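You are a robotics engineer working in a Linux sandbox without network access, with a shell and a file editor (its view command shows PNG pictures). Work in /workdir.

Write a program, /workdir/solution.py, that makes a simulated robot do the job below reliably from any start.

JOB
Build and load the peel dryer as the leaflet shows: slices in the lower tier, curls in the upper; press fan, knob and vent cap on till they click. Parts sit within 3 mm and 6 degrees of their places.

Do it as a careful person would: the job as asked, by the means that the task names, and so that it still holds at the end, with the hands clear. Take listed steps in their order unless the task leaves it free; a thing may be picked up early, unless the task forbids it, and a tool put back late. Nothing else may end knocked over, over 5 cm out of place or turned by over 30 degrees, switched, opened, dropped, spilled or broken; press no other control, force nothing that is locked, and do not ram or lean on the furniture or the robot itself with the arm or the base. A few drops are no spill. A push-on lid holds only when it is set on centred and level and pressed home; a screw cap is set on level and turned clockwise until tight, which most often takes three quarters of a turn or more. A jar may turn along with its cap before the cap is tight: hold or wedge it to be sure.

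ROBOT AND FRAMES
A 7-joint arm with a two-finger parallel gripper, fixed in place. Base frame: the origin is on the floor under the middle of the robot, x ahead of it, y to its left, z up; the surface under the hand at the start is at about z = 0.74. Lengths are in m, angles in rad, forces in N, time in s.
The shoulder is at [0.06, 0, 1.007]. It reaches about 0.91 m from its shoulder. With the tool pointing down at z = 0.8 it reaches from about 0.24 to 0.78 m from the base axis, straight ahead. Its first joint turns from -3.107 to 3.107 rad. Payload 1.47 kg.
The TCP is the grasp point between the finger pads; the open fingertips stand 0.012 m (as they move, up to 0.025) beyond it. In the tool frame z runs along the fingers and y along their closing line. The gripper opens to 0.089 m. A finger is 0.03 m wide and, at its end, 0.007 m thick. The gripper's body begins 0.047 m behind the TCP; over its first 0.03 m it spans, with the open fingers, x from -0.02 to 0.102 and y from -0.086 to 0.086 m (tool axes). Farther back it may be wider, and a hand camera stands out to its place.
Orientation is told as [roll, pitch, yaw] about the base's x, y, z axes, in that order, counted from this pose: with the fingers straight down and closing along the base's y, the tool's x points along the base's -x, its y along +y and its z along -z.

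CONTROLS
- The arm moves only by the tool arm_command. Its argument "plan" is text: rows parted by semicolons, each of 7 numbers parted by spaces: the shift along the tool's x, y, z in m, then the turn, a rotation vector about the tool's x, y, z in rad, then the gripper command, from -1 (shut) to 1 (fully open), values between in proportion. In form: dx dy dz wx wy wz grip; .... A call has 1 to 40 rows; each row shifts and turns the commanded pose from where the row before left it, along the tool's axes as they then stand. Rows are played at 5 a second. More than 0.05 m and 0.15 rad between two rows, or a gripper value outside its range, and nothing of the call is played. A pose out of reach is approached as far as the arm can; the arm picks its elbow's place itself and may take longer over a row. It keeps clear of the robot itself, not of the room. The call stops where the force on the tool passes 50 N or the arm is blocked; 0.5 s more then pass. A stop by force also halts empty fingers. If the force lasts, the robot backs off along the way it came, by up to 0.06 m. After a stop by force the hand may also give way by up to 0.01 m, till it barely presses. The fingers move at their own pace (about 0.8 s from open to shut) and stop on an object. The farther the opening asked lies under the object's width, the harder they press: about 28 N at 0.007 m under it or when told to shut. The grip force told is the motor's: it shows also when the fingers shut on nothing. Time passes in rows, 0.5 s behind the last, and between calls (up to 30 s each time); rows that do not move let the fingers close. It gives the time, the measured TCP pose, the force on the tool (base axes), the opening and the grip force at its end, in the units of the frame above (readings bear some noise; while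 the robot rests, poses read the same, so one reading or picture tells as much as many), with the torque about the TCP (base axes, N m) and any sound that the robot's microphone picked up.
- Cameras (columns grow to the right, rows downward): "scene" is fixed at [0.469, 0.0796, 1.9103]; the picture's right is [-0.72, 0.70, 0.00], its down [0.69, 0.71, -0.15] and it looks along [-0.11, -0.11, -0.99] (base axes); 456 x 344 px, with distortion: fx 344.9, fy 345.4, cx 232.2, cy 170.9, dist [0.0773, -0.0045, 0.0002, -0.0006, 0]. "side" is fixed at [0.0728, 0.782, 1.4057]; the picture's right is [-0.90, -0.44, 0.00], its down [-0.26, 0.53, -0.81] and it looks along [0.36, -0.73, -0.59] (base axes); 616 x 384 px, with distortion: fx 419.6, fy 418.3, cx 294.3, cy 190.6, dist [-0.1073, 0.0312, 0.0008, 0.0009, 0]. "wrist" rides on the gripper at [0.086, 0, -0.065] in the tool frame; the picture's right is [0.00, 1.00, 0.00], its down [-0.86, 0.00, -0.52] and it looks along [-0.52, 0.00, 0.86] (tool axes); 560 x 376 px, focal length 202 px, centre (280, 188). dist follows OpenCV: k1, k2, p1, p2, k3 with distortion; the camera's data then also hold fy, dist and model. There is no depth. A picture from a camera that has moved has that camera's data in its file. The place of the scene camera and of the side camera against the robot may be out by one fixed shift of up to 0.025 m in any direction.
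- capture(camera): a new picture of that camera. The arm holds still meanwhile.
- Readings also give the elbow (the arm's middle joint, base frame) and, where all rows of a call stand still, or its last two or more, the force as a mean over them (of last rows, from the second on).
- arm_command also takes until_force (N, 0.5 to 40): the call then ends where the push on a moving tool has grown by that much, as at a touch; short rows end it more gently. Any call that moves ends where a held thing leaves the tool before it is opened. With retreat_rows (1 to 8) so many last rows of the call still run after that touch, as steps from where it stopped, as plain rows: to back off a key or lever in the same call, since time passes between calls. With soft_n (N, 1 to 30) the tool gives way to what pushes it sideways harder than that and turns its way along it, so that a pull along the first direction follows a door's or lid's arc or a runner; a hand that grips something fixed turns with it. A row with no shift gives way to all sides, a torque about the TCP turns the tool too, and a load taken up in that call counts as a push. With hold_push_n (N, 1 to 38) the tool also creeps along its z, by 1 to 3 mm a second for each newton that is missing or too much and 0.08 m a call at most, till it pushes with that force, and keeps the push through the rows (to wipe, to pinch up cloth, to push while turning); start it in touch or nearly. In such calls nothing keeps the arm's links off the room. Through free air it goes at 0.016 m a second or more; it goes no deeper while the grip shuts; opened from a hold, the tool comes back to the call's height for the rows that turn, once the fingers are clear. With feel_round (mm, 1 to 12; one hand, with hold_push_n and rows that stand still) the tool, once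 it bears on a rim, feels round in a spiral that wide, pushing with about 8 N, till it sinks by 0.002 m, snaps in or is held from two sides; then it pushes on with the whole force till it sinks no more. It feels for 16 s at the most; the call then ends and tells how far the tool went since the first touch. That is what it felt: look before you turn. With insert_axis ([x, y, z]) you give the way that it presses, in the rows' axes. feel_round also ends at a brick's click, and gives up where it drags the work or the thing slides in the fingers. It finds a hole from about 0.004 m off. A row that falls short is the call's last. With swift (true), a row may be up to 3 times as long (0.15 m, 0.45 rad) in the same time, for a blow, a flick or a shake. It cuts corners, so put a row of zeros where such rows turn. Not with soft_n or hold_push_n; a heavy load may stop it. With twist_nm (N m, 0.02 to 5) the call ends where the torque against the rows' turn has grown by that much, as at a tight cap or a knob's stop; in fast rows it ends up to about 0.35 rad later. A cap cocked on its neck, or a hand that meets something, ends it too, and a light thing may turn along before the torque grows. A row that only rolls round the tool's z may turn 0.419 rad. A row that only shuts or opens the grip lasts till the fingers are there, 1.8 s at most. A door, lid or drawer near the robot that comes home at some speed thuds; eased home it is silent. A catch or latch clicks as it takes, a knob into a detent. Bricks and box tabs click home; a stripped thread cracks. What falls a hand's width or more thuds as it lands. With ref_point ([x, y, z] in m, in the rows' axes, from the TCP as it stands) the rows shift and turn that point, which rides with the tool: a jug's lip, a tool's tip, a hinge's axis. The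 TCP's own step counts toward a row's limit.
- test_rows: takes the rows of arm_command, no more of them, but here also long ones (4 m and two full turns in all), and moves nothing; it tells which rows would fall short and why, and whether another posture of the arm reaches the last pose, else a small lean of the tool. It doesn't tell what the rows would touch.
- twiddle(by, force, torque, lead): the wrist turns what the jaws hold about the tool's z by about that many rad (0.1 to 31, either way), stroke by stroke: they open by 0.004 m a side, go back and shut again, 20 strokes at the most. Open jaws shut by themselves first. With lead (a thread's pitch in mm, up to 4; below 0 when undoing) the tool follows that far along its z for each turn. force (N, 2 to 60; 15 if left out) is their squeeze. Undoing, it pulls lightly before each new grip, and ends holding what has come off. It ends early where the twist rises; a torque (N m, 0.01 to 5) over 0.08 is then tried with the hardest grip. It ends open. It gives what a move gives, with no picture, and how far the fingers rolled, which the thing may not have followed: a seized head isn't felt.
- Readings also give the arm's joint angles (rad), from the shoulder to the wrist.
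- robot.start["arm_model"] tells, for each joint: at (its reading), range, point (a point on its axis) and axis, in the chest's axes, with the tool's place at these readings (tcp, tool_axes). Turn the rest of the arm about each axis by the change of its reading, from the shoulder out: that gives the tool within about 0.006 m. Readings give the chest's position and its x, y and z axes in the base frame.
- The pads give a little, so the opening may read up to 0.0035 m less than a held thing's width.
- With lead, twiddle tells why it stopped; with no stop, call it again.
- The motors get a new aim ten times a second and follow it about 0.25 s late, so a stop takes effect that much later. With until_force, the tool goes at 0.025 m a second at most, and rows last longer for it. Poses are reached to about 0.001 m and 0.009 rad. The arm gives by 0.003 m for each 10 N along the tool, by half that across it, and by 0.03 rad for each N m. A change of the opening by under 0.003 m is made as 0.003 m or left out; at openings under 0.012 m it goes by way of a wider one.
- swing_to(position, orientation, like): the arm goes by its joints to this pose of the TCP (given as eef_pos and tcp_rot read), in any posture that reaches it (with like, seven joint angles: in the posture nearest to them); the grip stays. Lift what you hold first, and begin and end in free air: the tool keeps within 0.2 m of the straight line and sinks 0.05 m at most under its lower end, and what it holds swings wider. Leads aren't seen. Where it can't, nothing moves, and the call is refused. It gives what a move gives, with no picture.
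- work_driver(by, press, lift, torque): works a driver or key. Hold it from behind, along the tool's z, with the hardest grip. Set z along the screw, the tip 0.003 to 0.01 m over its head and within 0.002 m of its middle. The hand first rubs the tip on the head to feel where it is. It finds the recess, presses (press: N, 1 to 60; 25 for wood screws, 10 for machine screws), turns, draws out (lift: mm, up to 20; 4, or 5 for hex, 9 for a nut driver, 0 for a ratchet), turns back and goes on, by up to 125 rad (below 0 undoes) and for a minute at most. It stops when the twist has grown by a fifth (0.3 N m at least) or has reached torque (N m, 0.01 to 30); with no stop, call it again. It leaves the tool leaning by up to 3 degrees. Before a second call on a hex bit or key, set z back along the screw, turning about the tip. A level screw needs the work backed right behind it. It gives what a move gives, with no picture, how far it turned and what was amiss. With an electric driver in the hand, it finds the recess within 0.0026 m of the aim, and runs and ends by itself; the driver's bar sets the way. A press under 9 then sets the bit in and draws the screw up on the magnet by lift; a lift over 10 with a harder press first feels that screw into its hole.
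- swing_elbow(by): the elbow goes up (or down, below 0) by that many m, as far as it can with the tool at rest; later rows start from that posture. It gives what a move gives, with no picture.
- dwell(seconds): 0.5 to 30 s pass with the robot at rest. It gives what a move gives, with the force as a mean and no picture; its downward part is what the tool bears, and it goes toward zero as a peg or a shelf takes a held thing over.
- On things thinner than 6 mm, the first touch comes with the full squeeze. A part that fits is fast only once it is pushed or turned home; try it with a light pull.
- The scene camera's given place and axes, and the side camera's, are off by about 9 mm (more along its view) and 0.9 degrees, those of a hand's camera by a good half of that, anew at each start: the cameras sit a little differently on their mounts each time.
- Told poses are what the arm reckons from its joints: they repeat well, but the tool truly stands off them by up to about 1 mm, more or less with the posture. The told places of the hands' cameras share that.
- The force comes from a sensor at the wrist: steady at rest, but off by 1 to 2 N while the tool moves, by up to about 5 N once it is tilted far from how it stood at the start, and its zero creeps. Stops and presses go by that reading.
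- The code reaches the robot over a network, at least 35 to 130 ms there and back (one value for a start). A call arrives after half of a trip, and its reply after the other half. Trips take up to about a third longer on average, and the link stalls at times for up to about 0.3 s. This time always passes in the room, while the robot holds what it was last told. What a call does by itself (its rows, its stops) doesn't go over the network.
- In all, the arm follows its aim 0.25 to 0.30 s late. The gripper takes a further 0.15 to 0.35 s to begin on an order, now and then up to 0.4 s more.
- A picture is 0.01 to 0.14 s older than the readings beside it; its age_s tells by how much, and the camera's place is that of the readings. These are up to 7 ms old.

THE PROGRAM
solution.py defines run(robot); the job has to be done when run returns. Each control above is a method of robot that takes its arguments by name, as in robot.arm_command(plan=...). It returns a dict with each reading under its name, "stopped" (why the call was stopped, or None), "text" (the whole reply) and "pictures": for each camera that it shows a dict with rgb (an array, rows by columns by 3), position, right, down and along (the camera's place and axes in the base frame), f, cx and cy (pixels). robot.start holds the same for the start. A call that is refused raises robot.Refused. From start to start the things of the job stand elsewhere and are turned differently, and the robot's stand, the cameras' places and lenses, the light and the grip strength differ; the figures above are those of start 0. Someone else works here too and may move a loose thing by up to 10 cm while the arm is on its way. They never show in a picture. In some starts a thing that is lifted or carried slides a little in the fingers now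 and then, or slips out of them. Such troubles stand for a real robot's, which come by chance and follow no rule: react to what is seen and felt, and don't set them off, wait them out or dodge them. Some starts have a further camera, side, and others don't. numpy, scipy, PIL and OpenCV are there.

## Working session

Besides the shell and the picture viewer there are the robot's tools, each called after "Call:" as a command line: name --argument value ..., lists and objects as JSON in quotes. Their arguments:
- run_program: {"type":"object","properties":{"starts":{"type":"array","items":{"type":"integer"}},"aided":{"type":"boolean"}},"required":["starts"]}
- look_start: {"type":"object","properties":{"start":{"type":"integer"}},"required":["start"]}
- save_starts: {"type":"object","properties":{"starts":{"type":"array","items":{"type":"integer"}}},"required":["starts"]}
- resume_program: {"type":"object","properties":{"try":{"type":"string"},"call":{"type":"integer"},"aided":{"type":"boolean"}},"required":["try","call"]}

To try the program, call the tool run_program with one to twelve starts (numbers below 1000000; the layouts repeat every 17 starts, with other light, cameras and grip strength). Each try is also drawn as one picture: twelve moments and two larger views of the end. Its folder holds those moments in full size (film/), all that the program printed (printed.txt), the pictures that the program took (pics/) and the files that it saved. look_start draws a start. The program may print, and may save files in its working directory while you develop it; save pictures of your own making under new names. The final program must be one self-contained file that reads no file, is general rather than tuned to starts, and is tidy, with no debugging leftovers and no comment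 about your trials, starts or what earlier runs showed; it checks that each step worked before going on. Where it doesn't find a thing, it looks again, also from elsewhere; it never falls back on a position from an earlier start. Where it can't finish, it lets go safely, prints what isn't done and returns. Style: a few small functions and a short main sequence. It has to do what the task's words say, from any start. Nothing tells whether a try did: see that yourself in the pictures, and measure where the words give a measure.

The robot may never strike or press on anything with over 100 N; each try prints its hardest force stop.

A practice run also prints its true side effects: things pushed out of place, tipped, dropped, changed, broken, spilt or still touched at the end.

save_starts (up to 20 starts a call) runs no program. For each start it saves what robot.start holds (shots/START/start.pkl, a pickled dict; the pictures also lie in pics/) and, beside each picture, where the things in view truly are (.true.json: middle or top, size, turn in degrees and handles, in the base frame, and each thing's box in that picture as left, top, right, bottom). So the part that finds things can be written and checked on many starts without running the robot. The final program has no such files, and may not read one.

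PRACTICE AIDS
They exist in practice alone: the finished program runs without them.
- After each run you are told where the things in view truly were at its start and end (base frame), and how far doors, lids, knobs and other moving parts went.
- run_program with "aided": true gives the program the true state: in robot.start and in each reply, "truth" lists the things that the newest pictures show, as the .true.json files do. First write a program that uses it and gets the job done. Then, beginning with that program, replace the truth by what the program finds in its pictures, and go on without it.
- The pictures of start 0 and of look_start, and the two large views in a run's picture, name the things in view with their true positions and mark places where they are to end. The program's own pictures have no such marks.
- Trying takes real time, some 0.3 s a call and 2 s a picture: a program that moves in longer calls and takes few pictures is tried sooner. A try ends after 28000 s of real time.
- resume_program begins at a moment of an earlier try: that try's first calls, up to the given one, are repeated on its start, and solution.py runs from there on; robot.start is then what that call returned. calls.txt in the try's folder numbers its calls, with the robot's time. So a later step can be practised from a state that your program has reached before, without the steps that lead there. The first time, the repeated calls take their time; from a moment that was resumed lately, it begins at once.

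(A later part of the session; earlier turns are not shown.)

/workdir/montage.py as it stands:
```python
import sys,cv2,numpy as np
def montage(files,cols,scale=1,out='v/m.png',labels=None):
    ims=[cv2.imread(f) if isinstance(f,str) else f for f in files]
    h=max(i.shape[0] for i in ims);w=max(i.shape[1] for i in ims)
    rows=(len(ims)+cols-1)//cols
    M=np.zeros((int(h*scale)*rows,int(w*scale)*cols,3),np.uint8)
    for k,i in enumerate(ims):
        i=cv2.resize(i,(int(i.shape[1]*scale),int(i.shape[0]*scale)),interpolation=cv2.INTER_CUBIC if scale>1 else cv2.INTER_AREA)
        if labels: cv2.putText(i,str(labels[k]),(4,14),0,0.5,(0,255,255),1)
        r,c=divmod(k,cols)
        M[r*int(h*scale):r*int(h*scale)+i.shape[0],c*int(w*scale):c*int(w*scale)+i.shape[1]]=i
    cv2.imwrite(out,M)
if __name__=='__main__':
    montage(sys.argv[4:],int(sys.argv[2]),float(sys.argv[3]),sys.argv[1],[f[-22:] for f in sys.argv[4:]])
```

View /workdir/v/a.png

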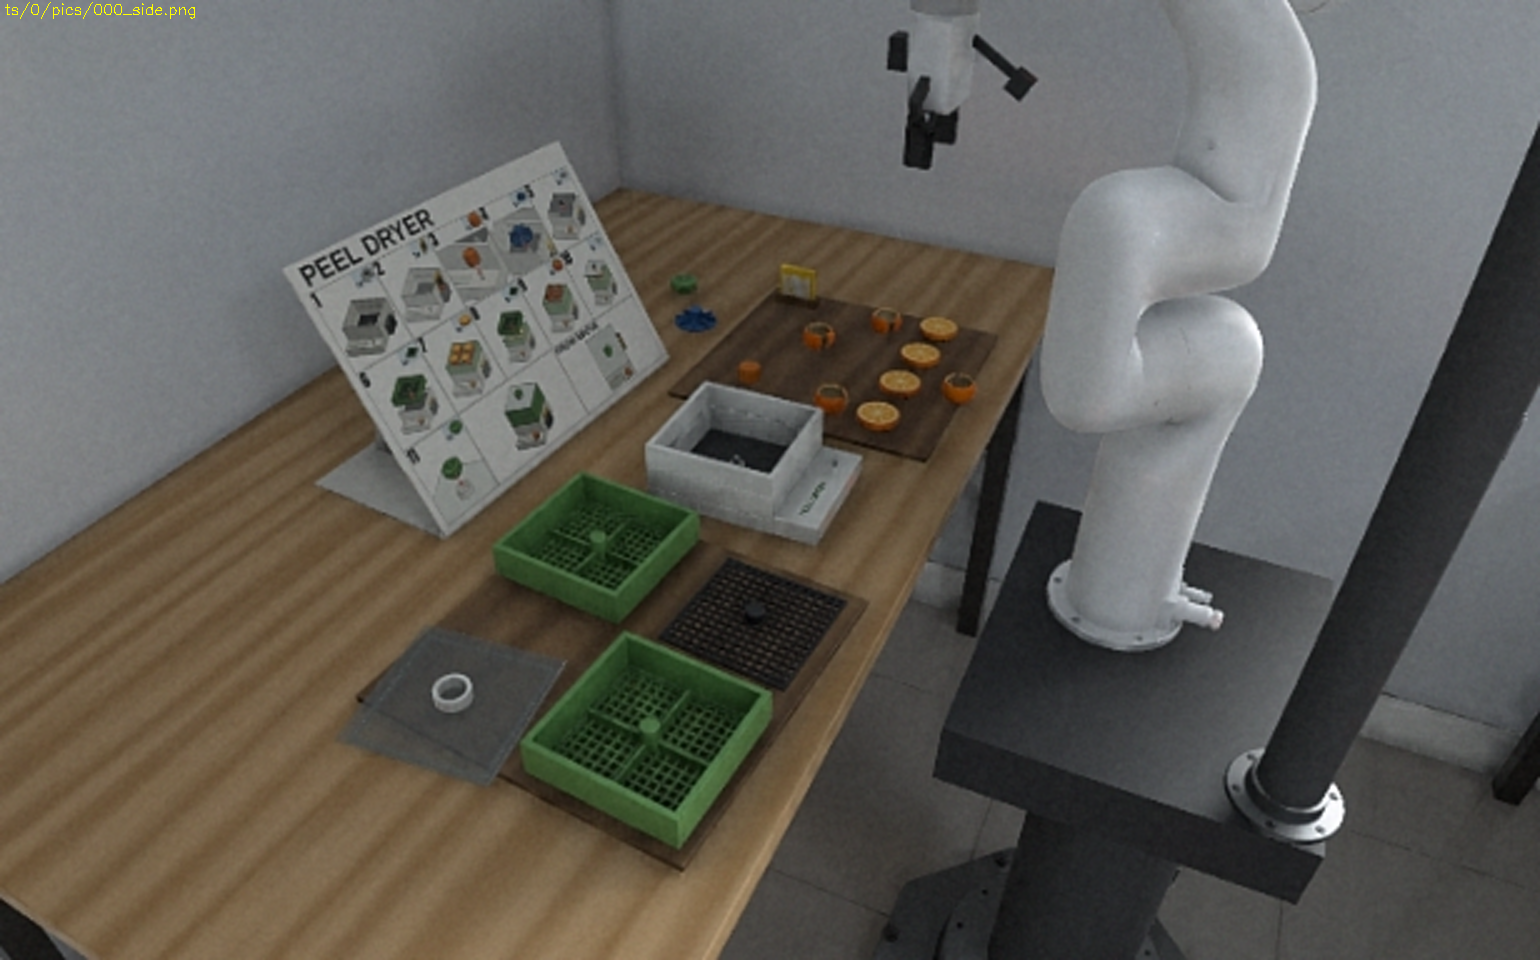

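View /workdir/v/b.png

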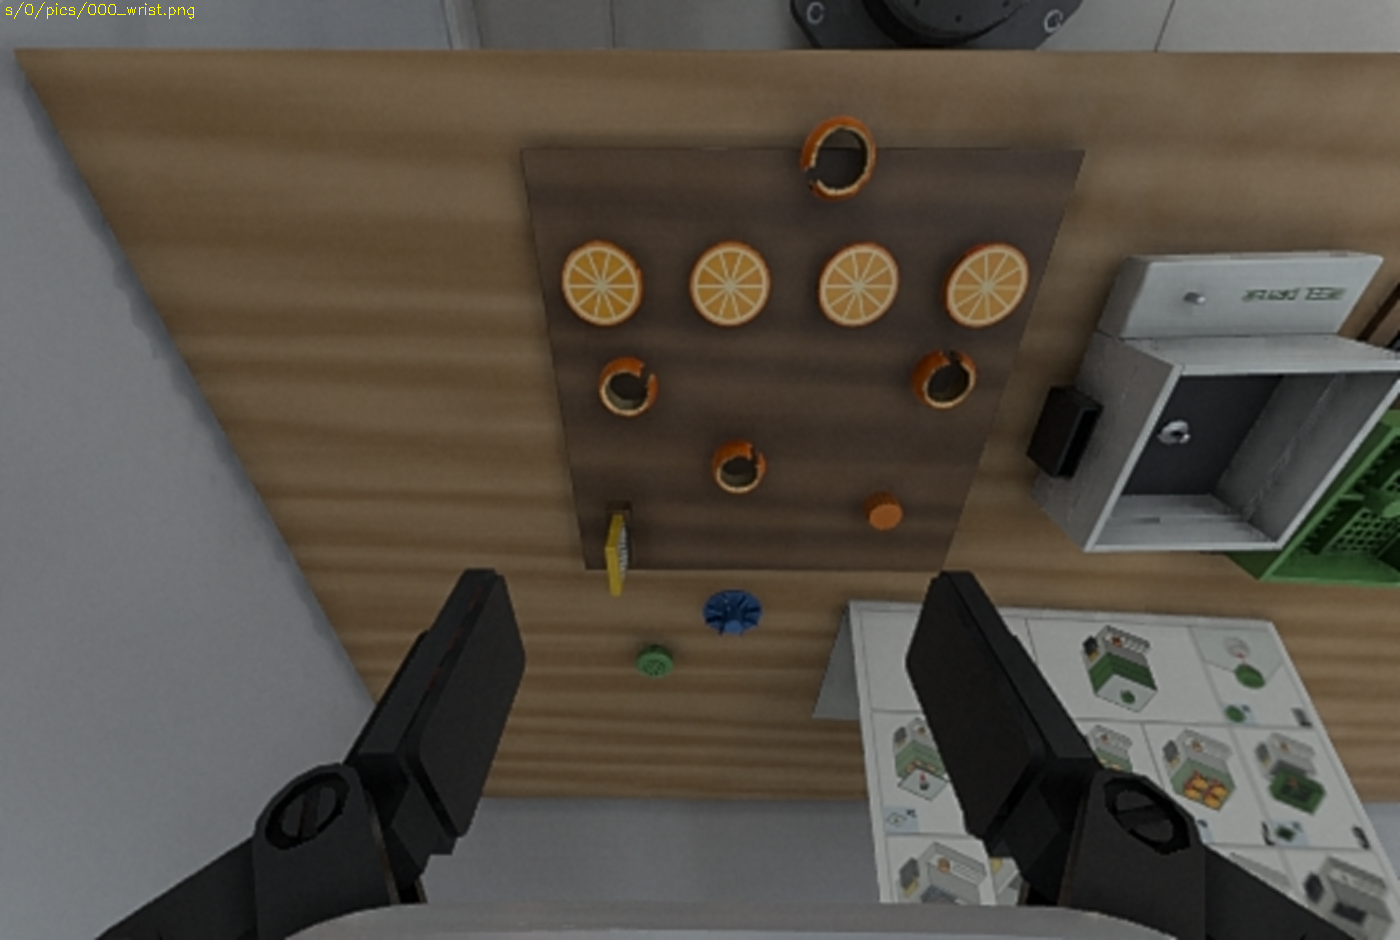

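View /workdir/v/c.png

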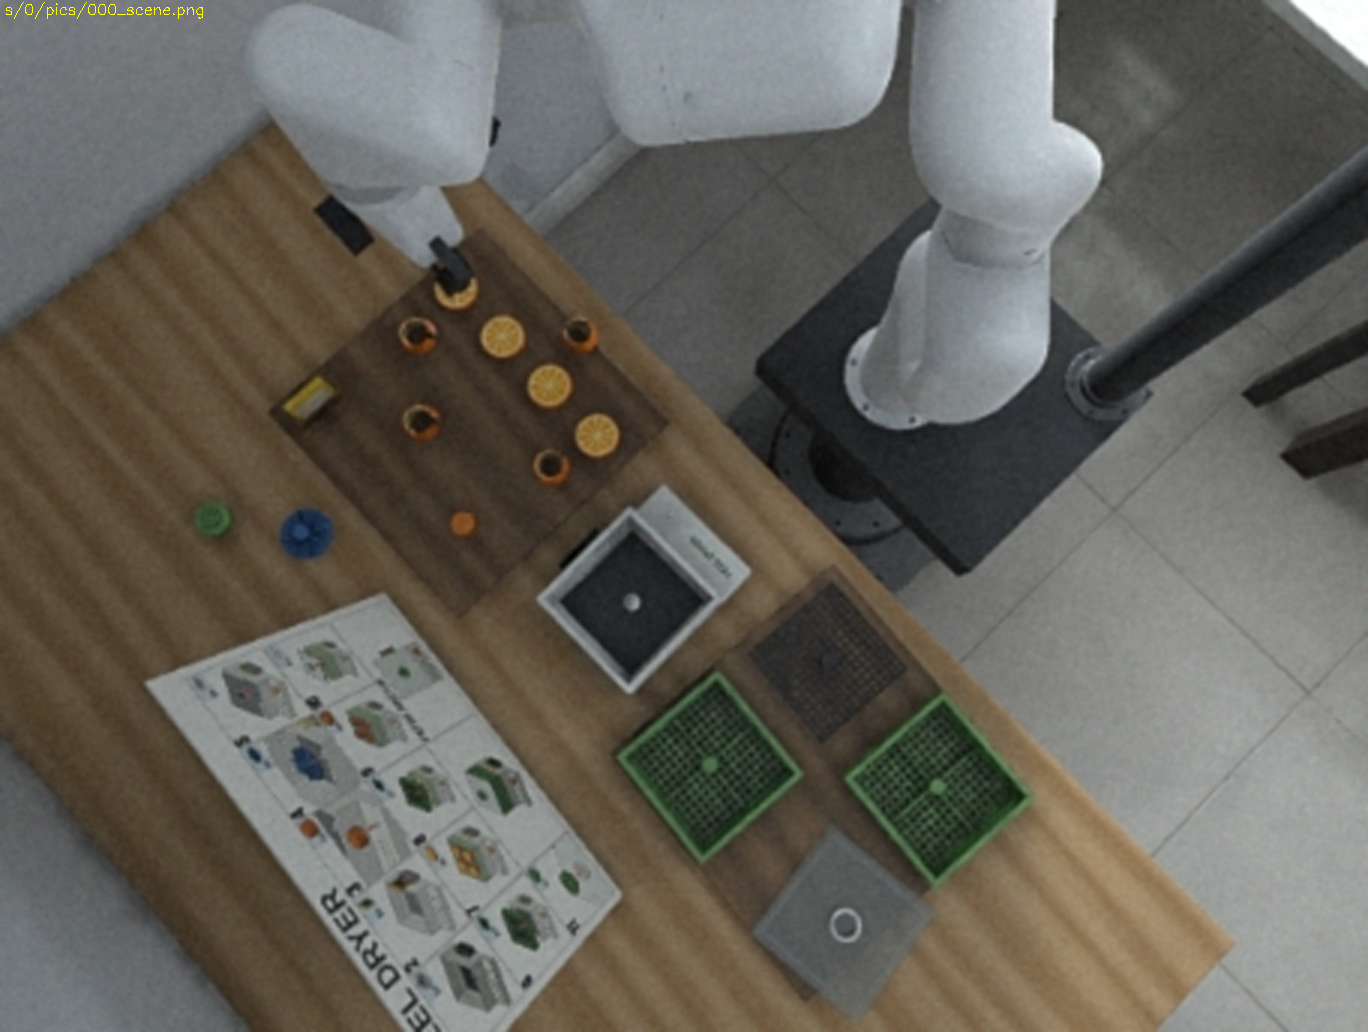

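```bash
cd /workdir; cat > lib.py <<'E'
import numpy as np, cv2, pickle, time
from scipy.spatial.transform import Rotation as Rot
R0=np.diag([-1.,1,-1])
def rot_of(r): return Rot.from_euler('xyz',r).as_matrix()@R0
def rpy_of(R): return Rot.from_matrix(R@R0.T).as_euler('xyz')
def camR(p): return np.array([p['right'],p['down'],p['along']],float)
def Kd(p): return np.array([[p['f'],0,p['cx']],[0,p.get('fy',p['f']),p['cy']],[0,0,1.]]),np.array(p.get('dist',np.zeros(5)),float)
def project(p,X):
    X=np.asarray(X,float); c=(X.reshape(-1,3)-p['position'])@camR(p).T
    K,d=Kd(p)
    x=c[:,0]/c[:,2];y=c[:,1]/c[:,2];r2=x*x+y*y
    k=1+d[0]*r2+d[1]*r2*r2+d[4]*r2**3
    u=x*k+2*d[2]*x*y+d[3]*(r2+2*x*x);v=y*k+d[2]*(r2+2*y*y)+2*d[3]*x*y
    return np.stack([K[0,0]*u+K[0,2],K[1,1]*v+K[1,2]],-1).reshape(X.shape[:-1]+(2,))
def ray(p,uv):
    K,d=Kd(p); n=cv2.undistortPoints(np.asarray(uv,float).reshape(-1,1,2),K,d).reshape(-1,2)
    r=np.c_[n,np.ones(len(n))]@camR(p); return r/np.linalg.norm(r,axis=1)[:,None]
def onz(p,uv,z):
    r=ray(p,uv); return p['position']+r*((z-p['position'][2])/r[:,2])[:,None]
def tri(ps,uvs):
    A=np.zeros((3,3));b=np.zeros(3)
    for p,uv in zip(ps,uvs):
        r=ray(p,uv)[0];M=np.eye(3)-np.outer(r,r);A+=M;b+=M@p['position']
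    return np.linalg.solve(A,b)
E
python3 - <<'E'
from lib import *
d=pickle.load(open('shots/0/start.pkl','rb'))['pictures']
sc,sd=d['scene'],d['side']
print(tri([sc,sd],[np.array([385,594])/3,np.array([668,357])/2.5]))
print(tri([sc,sd],[np.array([622,895])/3,np.array([445,535])/2.5]))
print(tri([sc,sd],[np.array([146,683])/3,np.array([557,142])/2.5]))
print(onz(sc,np.array([462,523])/3,0.76))
E
```

```text
[ 0.6586555  -0.22368878  0.75192674]
[0.68548721 0.18928061 0.75236107]
[ 0.80984891 -0.23922996  1.00356779]
[[ 0.54018138 -0.22399334  0.76      ]]
```

```bash
cd /workdir; cat > mv.py <<'E'
class Arm:
    def __init__(s,robot):
        s.r=robot; s.last=robot.start; s.p=np.array(s.last['eef_pos'],float); s.R=rot_of(s.last['tcp_rot']); s.g=1.0; s.log=[]
    def rows(s,p,R,g=None,step=0.045,ang=0.14):
        g=s.g if g is None else g
        rv=Rot.from_matrix(s.R.T@R).as_rotvec(); d=np.asarray(p)-s.p
        n=max(1,int(np.ceil(max(np.linalg.norm(d)/step,np.linalg.norm(rv)/ang))))
        out=[]
        for i in range(n):
            out.append(np.r_[s.R.T@d/n,rv/n,g]); s.R=s.R@Rot.from_rotvec(rv/n).as_matrix()
        s.p=np.array(p,float); s.g=g
        return out
    def play(s,rows,**k):
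        for i in range(0,len(rows),40):
            s.last=s.r.arm_command(plan=';'.join(' '.join('%.5f'%v for v in r) for r in rows[i:i+40]),**k)
        return s.last
    def go(s,p,R=None,g=None,step=0.045,**k):
        R=s.R if R is None else R
        o=s.play(s.rows(p,R,g,step),**k)
        e=np.array(o['eef_pos'])-s.p
        print('go',np.round(p,4),'err',np.round(e*1000,1),'rot',np.round(Rot.from_matrix(s.R.T@rot_of(o['tcp_rot'])).as_rotvec(),3),o['stopped'],o['force'],list(o['pictures']) if 'pictures' in o else None)
        return o
    def shot(s,name,cam='wrist'):
        o=s.r.capture(camera=cam); p=dict(o['pictures'][cam]); p['eef_pos']=s.last['eef_pos'];p['tcp_rot']=s.last['tcp_rot'];p['name']=name;p['truth']=o.get('truth')
        s.log.append(p); pickle.dump(s.log,open('shots.pkl','wb')); return p
CAM=np.array([0.086,0,-0.065]); CAX=np.array([[0,1,0],[-0.857,0,-0.5154],[-0.5154,0,0.857]])
def look(target,along,dist,right):
    along=np.array(along,float);along/=np.linalg.norm(along)
    right=np.array(right,float);right-=along*(right@along);right/=np.linalg.norm(right)
    C=np.array([right,np.cross(along,right),along])
    R=Rot.from_matrix(C.T@CAX).as_matrix()
    return np.array(target)-along*dist-R@CAM,R
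E
cat lib.py mv.py > solution.py; cat >> solution.py <<'E'
def run(robot):
    a=Arm(robot)
    A=np.array([0.6587,-0.2237,0.752]);B=np.array([0.6855,0.1893,0.752]);C=np.array([0.8098,-0.2392,1.0036])
    u=B-A;v=C-A;n=np.cross(u,v);n/=np.linalg.norm(n)
    if n[0]<0:n=-n
    a.go([0.45,-0.1,1.1])
    p,R=look(A+u/2+v/2,n,0.25,u); o=a.go(p,R); print(o['text']); a.shot('all')
    for fv in (0.85,0.6,0.35):
        for fu in (0.15,0.38,0.62,0.85):
            p,R=look(A+u*fu+v*fv,n,0.14,u); a.go(p,R); a.shot(f'leaf{fu}_{fv}')
    a.go([0.5,0,1.05],R0)
E
```

```text
(no output)
```

Call:
run_program --starts '[0]' --aided true

```text
start 0: the program ran to its end; ended at 30 s after 28 calls; force stops 0; side effects: none; picture: runs/002_start0/film.png
truly, at the start (base frame, m): peel dryer base middle [0.44, -0.029, 0.776], turned -88.0 degrees; air filter middle [0.568, -0.431, 0.775], turned -90.0 degrees; fan guard middle [0.351, 0.175, 0.756], turned -94.0 degrees; drying tier middle [0.362, 0.344, 0.768], turned -94.0 degrees; mandarin slice middle [0.363, -0.186, 0.759], turned -90.0 degrees; mandarin slice middle [0.363, -0.266, 0.759], turned -90.0 degrees; mandarin slice middle [0.363, -0.346, 0.759], turned -90.0 degrees; mandarin slice middle [0.363, -0.426, 0.759], turned -90.0 degrees; drying tier middle [0.521, 0.164, 0.768], turned -94.0 degrees; peel curl middle [0.425, -0.196, 0.759], turned -1.0 degrees; peel curl middle [0.296, -0.288, 0.759], turned 116.0 degrees; peel curl middle [0.497, -0.335, 0.759], turned -44.0 degrees; peel curl middle [0.432, -0.415, 0.759], turned -52.0 degrees; dryer lid middle [0.53, 0.376, 0.759], turned 8.0 degrees; fan middle [0.676, -0.332, 0.75], turned 19.0 degrees; vent cap middle [0.736, -0.41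, 0.75], turned 69.0 degrees
truly, at the end (base frame, m): peel dryer base middle [0.44, -0.029, 0.776], turned -88.0 degrees; air filter middle [0.568, -0.431, 0.775], turned -90.0 degrees; fan guard middle [0.351, 0.175, 0.756], turned -94.0 degrees; drying tier middle [0.362, 0.344, 0.768], turned -94.0 degrees; mandarin slice middle [0.363, -0.186, 0.759], turned -90.0 degrees; mandarin slice middle [0.363, -0.266, 0.759], turned -90.0 degrees; mandarin slice middle [0.363, -0.346, 0.759], turned -90.0 degrees; mandarin slice middle [0.363, -0.426, 0.759], turned -90.0 degrees; drying tier middle [0.521, 0.164, 0.768], turned -94.0 degrees; peel curl middle [0.425, -0.196, 0.759], turned -1.0 degrees; peel curl middle [0.296, -0.288, 0.759], turned 116.0 degrees; peel curl middle [0.497, -0.335, 0.759], turned -44.0 degrees; peel curl middle [0.432, -0.415, 0.759], turned -52.0 degrees; dryer lid middle [0.53, 0.376, 0.759], turned 8.0 degrees; fan middle [0.676, -0.332, 0.75], turned 19.0 degrees; vent cap middle [0.736, -0.41, 0.75], turned 69.0 degrees
go [ 0.45 -0.1   1.1 ] err [ 0.1  0.2 -0.1] rot [0.004 0.    0.002] None [0.1, 0.0, -0.3] []
go [ 0.6402 -0.018   0.9897] err [ 0.6 -0.5 -0.1] rot [-0.001  0.002  0.   ] None [-1.0, -0.4, -0.1] []
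time: 4.5
eef_pos: [0.6408, -0.0185, 0.9896]
tcp_rot: [0.001, -0.485, -0.065]
force: [-1.0, -0.4, -0.1]
torque: [0.07, -0.19, 0.08]
opening: 0.089
grasp_force: 0.0
joint angles: [-1.948, -0.192, 1.885, 2.084, 0.321, 0.527, 2.951]
elbow: [0.133, 0.0481, 1.2919]
joints allow a turn about the tool's z of: [0.524, -6.109]
chest position: [0.0001, -0.0001, 1.0068]
chest axes: [[1.0, 0.0, 0.0], [0.0, 1.0, 0.0], [0.0, 0.0, 1.0]]
go [ 0.7777 -0.1741  1.0209] err [ 0.5  0.1 -0.6] rot [-0.004  0.003 -0.002] None [-1.2, -0.5, 0.5] []
go [ 0.7839 -0.0791  1.0209] err [-0.3 -1.3  0.3] rot [ 0.002 -0.     0.   ] None [-1.1, -0.9, 0.2] []
go [0.7903 0.0201 1.0209] err [ 0.1 -2.  -0.1] rot [-0.002 -0.     0.   ] None [-1.2, -0.3, 0.1] []
go [0.7965 0.115  1.0209] err [ 0.2 -1.2 -0.4] rot [-0.001 -0.    -0.002] None [-1.3, -0.6, 0.2] []
go [ 0.7399 -0.1702  0.958 ] err [-0.  -0.3 -0.9] rot [-0.006 -0.    -0.003] None [-0.9, 0.2, -0.1] []
go [ 0.7461 -0.0752  0.958 ] err [-0.6 -1.5 -0.7] rot [-0.003 -0.    -0.002] None [-1.0, -0.4, 0.0] []
go [0.7525 0.0239 0.958 ] err [ 0.2 -1.1 -0.3] rot [-0.001 -0.    -0.002] None [-1.0, -0.3, -0.1] []
go [0.7587 0.1189 0.958 ] err [-0.2 -1.8 -0.4] rot [-0.003 -0.    -0.002] None [-1.2, -0.5, -0.1] []
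go [ 0.7022 -0.1663  0.8951] err [ 0.3 -0.2 -1. ] rot [-0.001 -0.    -0.002] None [-1.3, -0.5, -0.1] []
go [ 0.7083 -0.0713  0.8951] err [-0.6 -1.6 -0.7] rot [-0.    -0.    -0.001] None [-1.2, -1.0, 0.5] []
go [0.7148 0.0278 0.8951] err [ 0.  -1.7 -0.2] rot [ 0.002 -0.    -0.001] None [-1.0, -1.0, 0.2] []
go [0.7209 0.1228 0.8951] err [ 0.3 -2.6 -0.4] rot [-0.003 -0.    -0.002] None [-1.2, -0.6, -0.2] []
go [0.5  0.   1.05] err [-0.3 -2.4 -0.8] rot [-0.002 -0.004 -0.   ] None [0.1, 0.1, -0.2] []
```

```bash
cd /workdir; ls runs/002_start0 runs/002_start0/pics | head -50; python3 - <<'E'
from lib import *
L=pickle.load(open('runs/002_start0/shots.pkl','rb'))
A=np.array([0.6587,-0.2237,0.752]);B=np.array([0.6855,0.1893,0.752]);C=np.array([0.8098,-0.2392,1.0036])
from montage import montage
ims=[cv2.rotate(p['rgb'][...,::-1].copy(),cv2.ROTATE_180) for p in L]
montage(ims[:1],1,2.5,'v/a.png')
montage(ims[1:5],2,1.7,'v/b.png')
E
```

```text
runs/002_start0:
calls.txt
film
film.png
pics
printed.txt
shots.pkl
solution.py

runs/002_start0/pics:
000_scene.json
000_scene.png
000_side.json
000_side.png
000_wrist.json
000_wrist.png
003_wrist.json
003_wrist.png
006_wrist.json
006_wrist.png
008_wrist.json
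008_wrist.png
010_wrist.json
010_wrist.png
013_wrist.json
013_wrist.png
015_wrist.json
015_wrist.png
017_wrist.json
017_wrist.png
020_wrist.json
020_wrist.png
022_wrist.json
022_wrist.png
025_wrist.json
025_wrist.png
027_wrist.json
027_wrist.png
029_wrist.json
029_wrist.png
032_wrist.json
032_wrist.png
```

View /workdir/v/a.png

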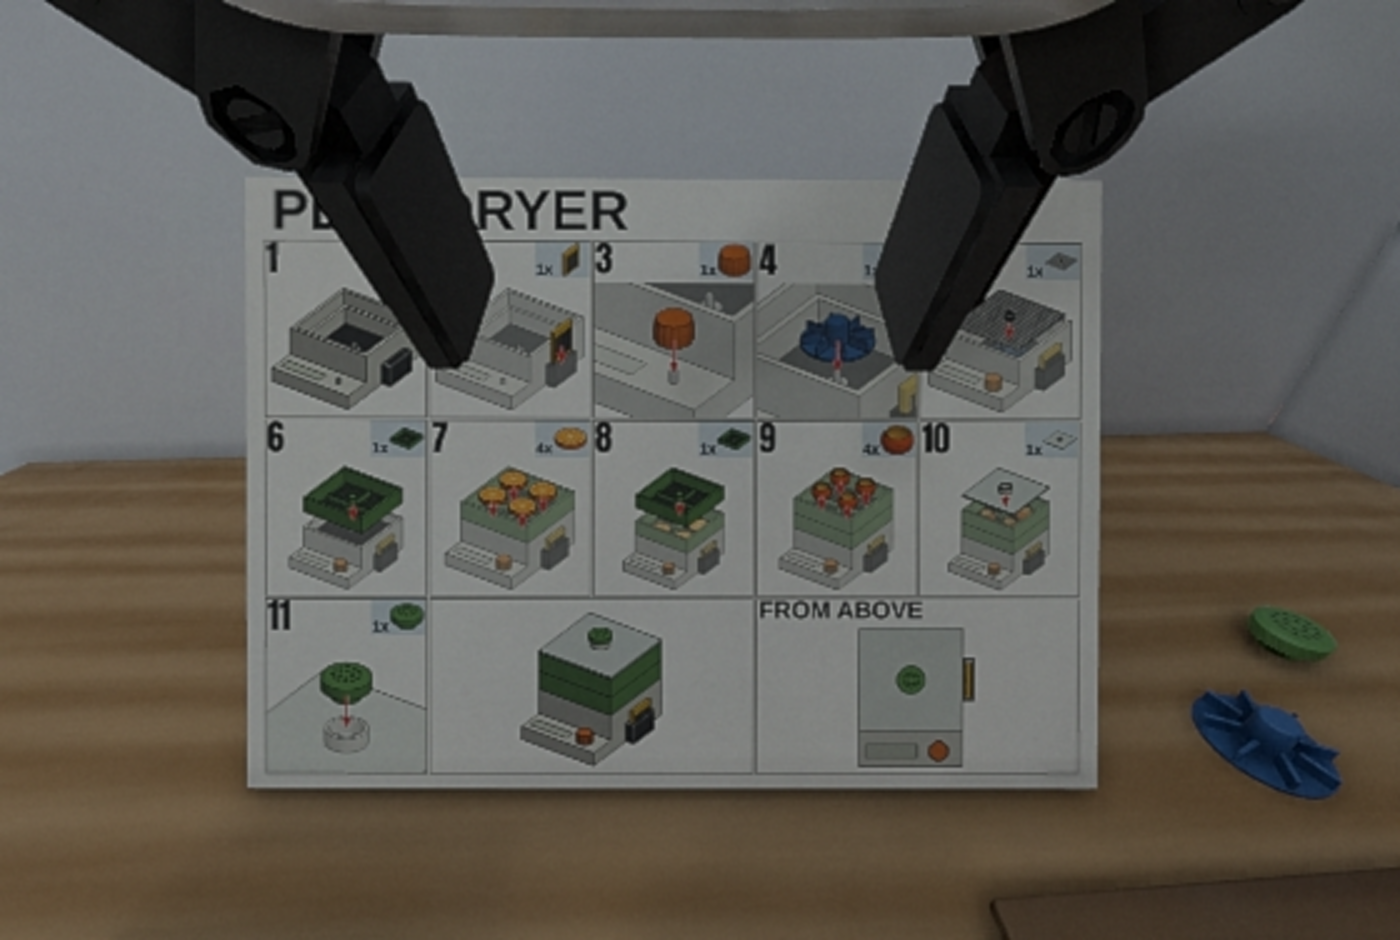

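View /workdir/v/b.png

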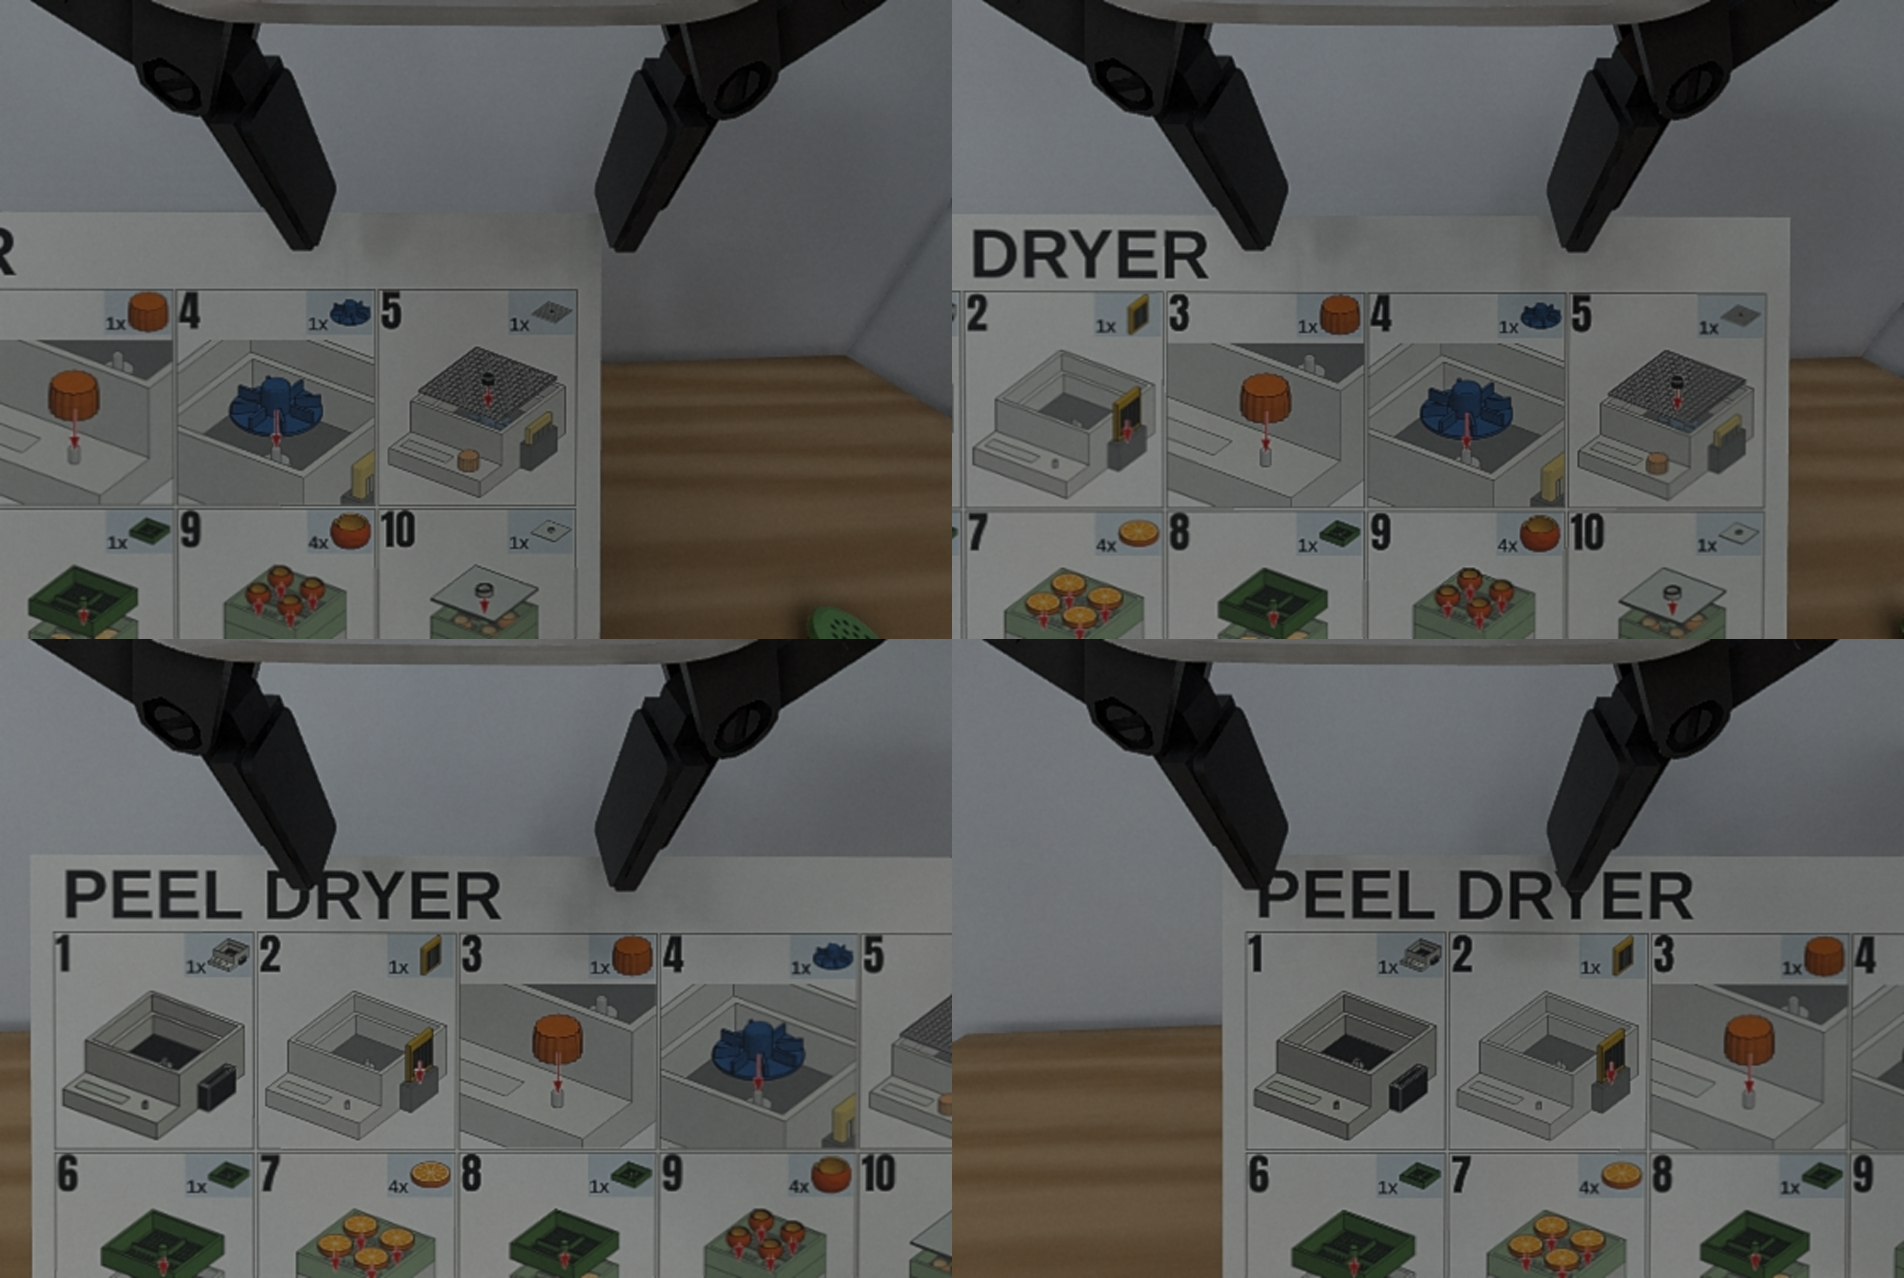

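```bash
cd /workdir; python3 - <<'E'
from lib import *
L=pickle.load(open('runs/002_start0/shots.pkl','rb'))
from montage import montage
ims=[cv2.rotate(p['rgb'][...,::-1].copy(),cv2.ROTATE_180) for p in L]
g=lambda i:np.clip(i*1.8,0,255).astype(np.uint8)
montage([g(ims[3][170:310,25:400]),g(ims[7][190:330,25:400]),g(ims[6][190:330,120:495]),g(ims[10][205:345,20:495])],1,3.2,'v/a.png')
E
```

```text
(no output)
```

View /workdir/v/a.png

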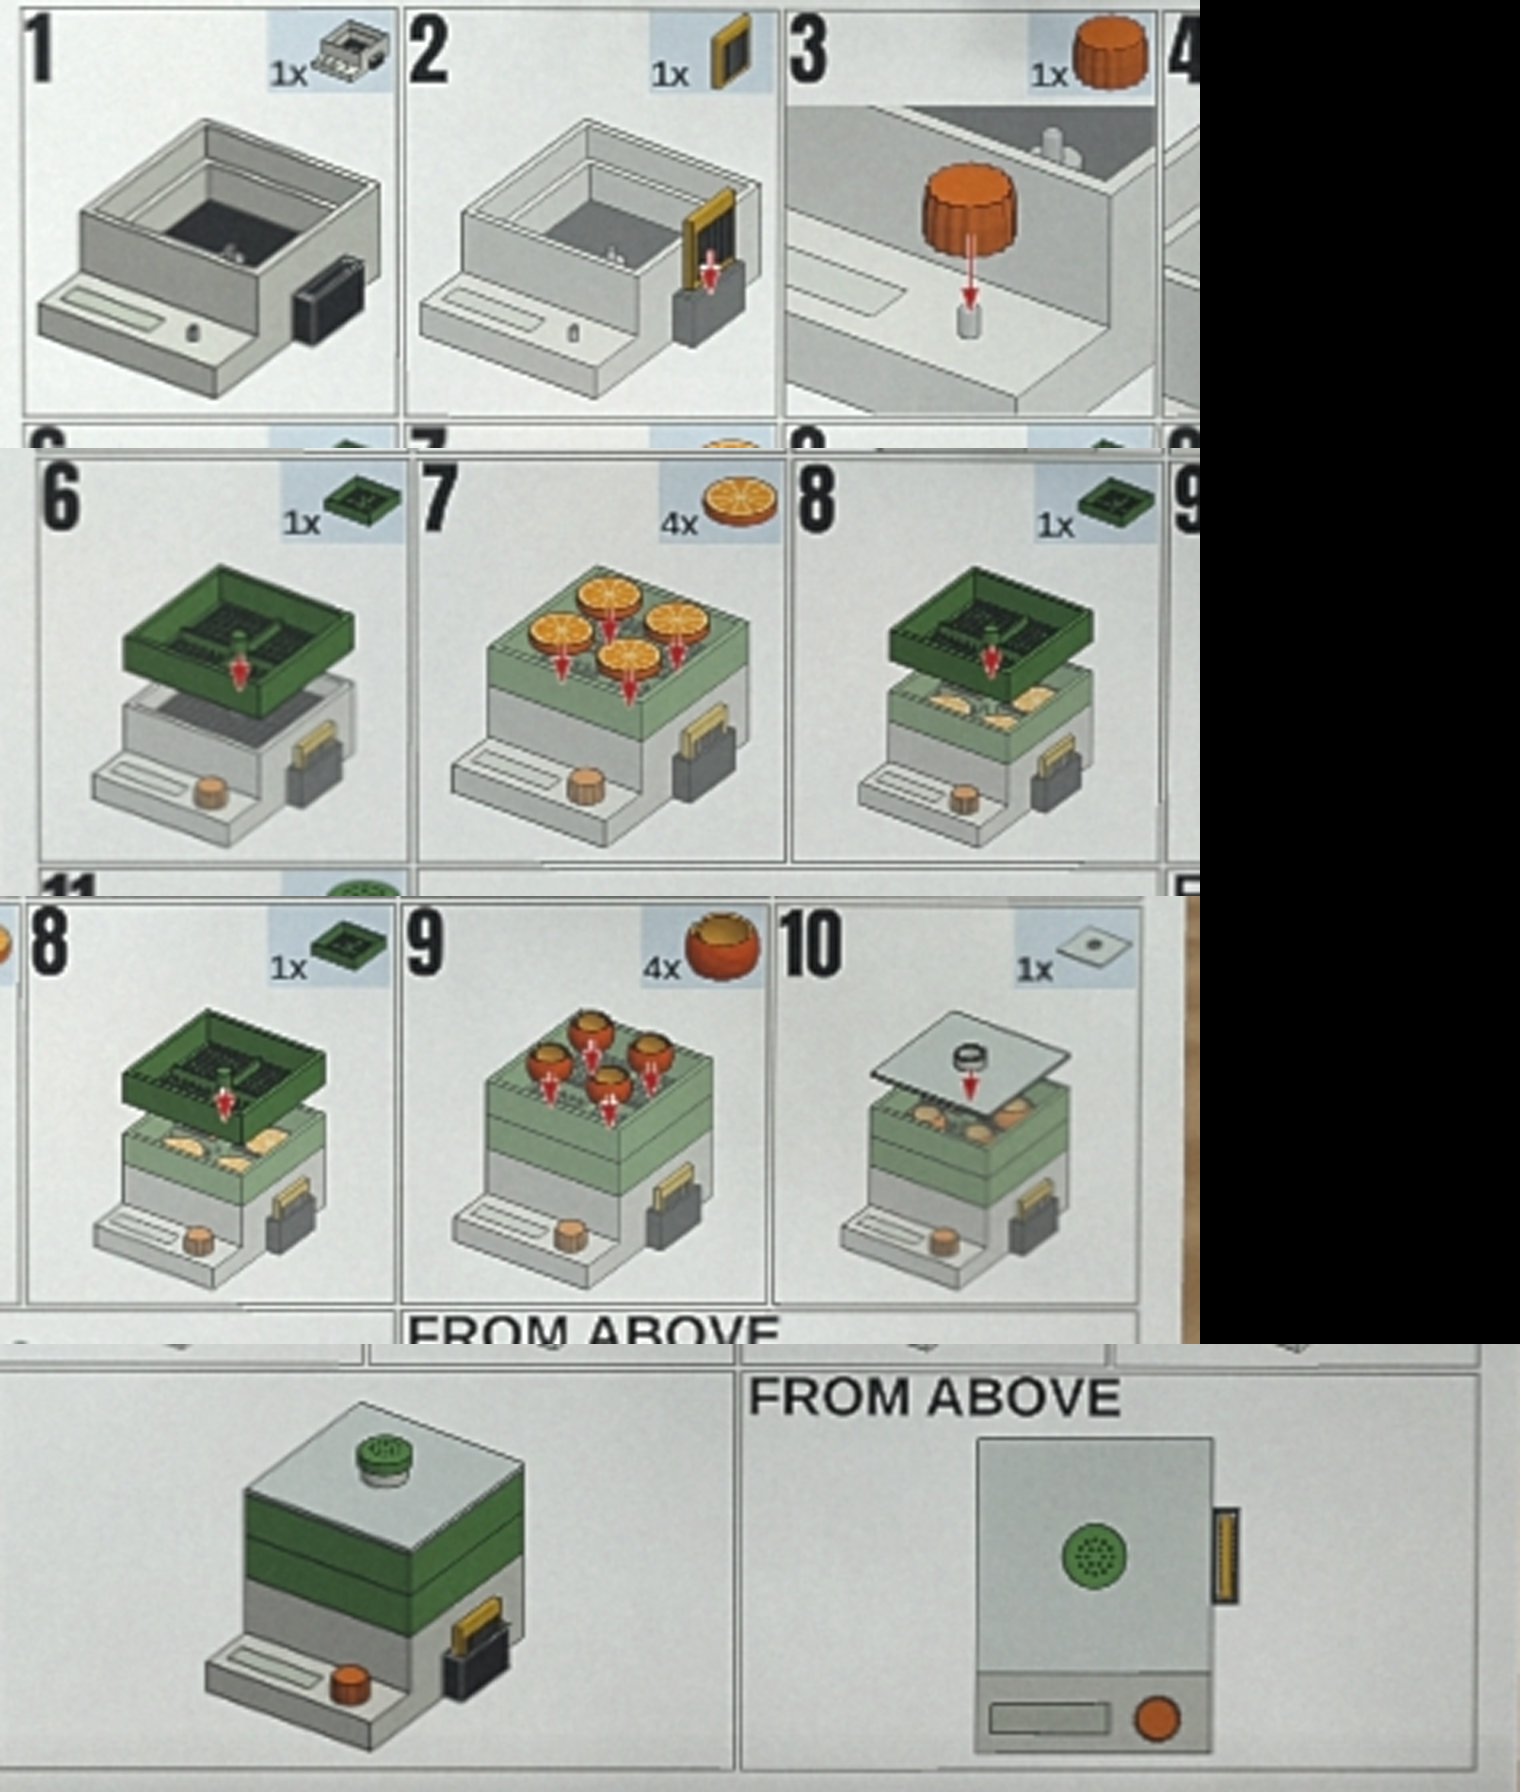

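View /workdir/runs/002_start0/film.png

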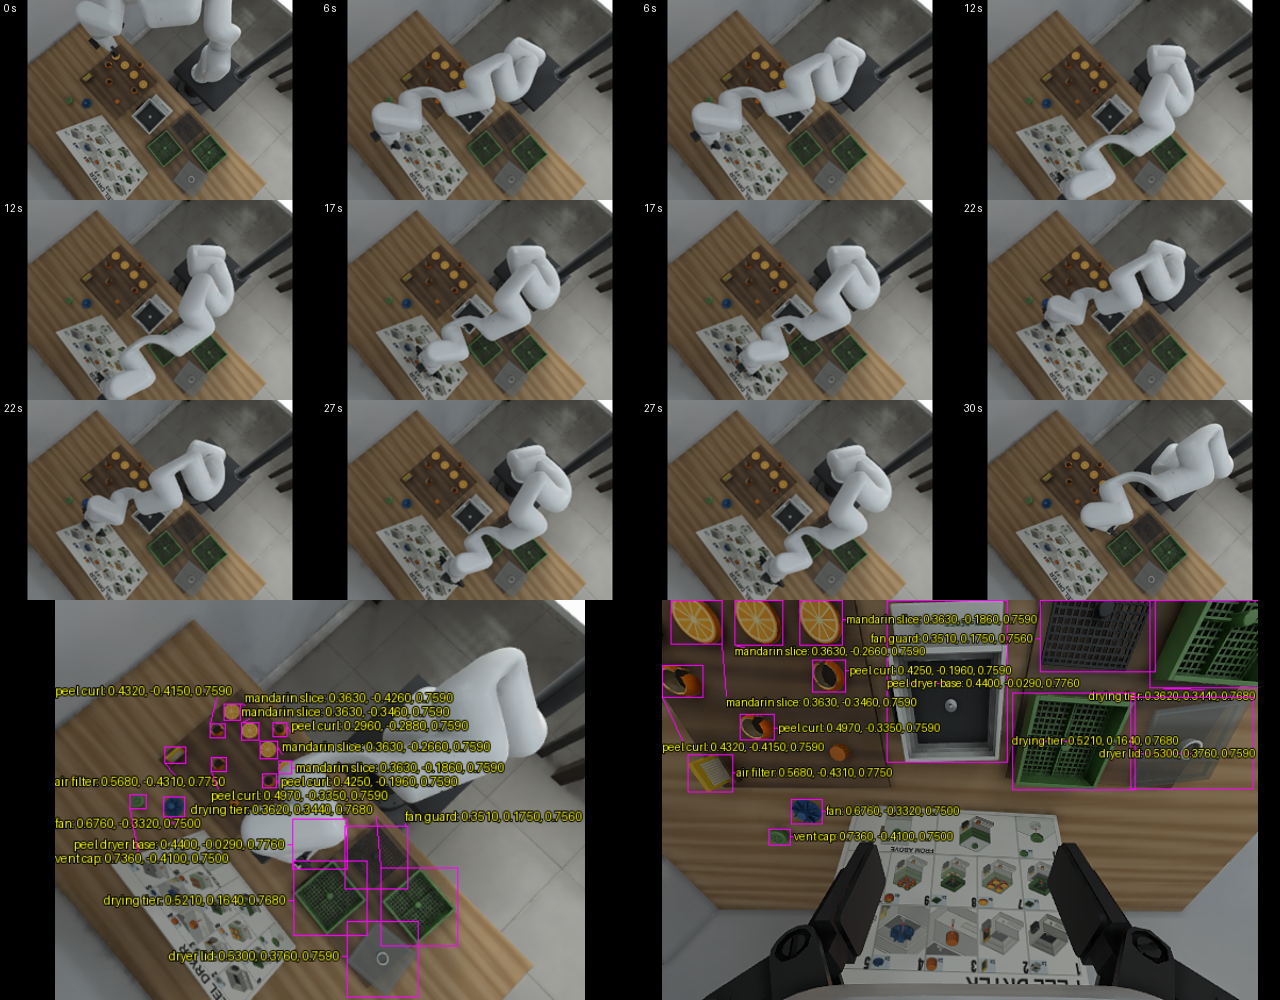

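```bash
cd /workdir; cat >> mv.py <<'E'
def Rz(a): return Rot.from_euler('z',a).as_matrix()
def goyaw(a,p,yaw,tilt=0.,g=None,**k):
    """yaw is wrapped to the wrist's range; tilt is about the tool's y"""
    az=np.arctan2(p[1],p[0]); yaw=az+(yaw-az)%(2*np.pi)
    if not hasattr(a,'yaw'):
        az0=np.arctan2(a.p[1],a.p[0]); y=np.arctan2(-a.R[1,0],-a.R[0,0]); a.yaw=az0+(y-az0)%(2*np.pi); a.tilt=0.
    n=max(1,int(np.ceil(max(np.linalg.norm(p-a.p)/0.045,np.hypot(yaw-a.yaw,tilt-a.tilt)/0.135))))
    p0=a.p.copy();rows=[]
    for i in range(1,n+1):
        t=i/n; R=Rz(a.yaw+(yaw-a.yaw)*t)@Rot.from_euler('y',a.tilt+(tilt-a.tilt)*t).as_matrix()@R0
        rows+=a.rows(p0+(np.array(p)-p0)*t,R,g,0.05,0.15)
    a.yaw=yaw;a.tilt=tilt
    o=a.play(rows+[np.r_[np.zeros(6),a.g]]*k.pop('still',1),**k)
    print('go',np.round(p,4),round(yaw,2),'err',np.round((np.array(o['eef_pos'])-a.p)*1000,1),'rot',np.round(Rot.from_matrix(a.R.T@rot_of(o['tcp_rot'])).as_rotvec(),3),o['stopped'],o['force'],o['joint angles'])
    return o
E
cat lib.py mv.py > solution.py; cat >> solution.py <<'E'
def run(robot):
    a=Arm(robot)
    def view(name,c,z,yaw,off,tilt=0.):
        p=np.array([c[0]+off*np.cos(yaw),c[1]+off*np.sin(yaw),z])
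        goyaw(a,p,yaw,tilt); a.shot(name)
    D=np.radians
    for y in (45,135,225,315): view('calib',(0.46,-0.03),0.98,D(y),0.0)
    for y in (315,270,225,180,135,90,45,25): view('base',(0.464,-0.036),0.85,D(y),0.0)
    for y in (45,135,225,315): view('basetop',(0.464,-0.036),0.84,D(y),0.06)
    for y in (270,180,90): view('pocket',(0.466,-0.115),0.835,D(y),0.086)
    view('pocket',(0.466,-0.115),0.835,D(90),0.0)
    for y in (25,90,180): view('shaft',(0.37,-0.07),0.835,D(y),0.07)
    for y in (45,135,225,315): view('tier',(0.521,0.164),0.835,D(y),0.03)
    for y in (330,225,135,55): view('guard',(0.351,0.175),0.82,D(y),0.02)
    for y in (65,135,225,315): view('lid',(0.53,0.376),0.82,D(y),0.02)
    goyaw(a,np.array([0.5,0.1,0.9]),D(180))
    for y,o in ((180,0.086),(90,0.0),(20,-0.02)): view('knob',(0.54,-0.224),0.80,D(y),o)
    for y,o in ((20,0.086),(90,0.0),(180,0.02),(270,-0.02)): view('curl',(0.497,-0.335),0.79,D(y),o)
    for y,o in ((270,0.086),(180,-0.03),(90,-0.03),(0,-0.03)): view('slice',(0.363,-0.346),0.79,D(y),o)
    goyaw(a,np.array([0.5,-0.4,0.84]),D(0))
    for y,o in ((0,0.086),(0,-0.02),(90,-0.02),(180,0.0),(270,-0.02)): view('filter',(0.568,-0.431),0.83,D(y),o)
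    goyaw(a,np.array([0.6,-0.38,0.84]),D(160))
    for y,o in ((160,0.086),(90,0.0),(0,-0.02)): view('fan',(0.676,-0.345),0.79,D(y),o)
    goyaw(a,np.array([0.66,-0.38,0.79]),D(0));a.shot('cap')
    goyaw(a,np.array([0.65,-0.39,0.79]),D(150));a.shot('cap')
    goyaw(a,np.array([0.5,-0.3,0.95]),D(150))
E
```

```text
(no output)
```

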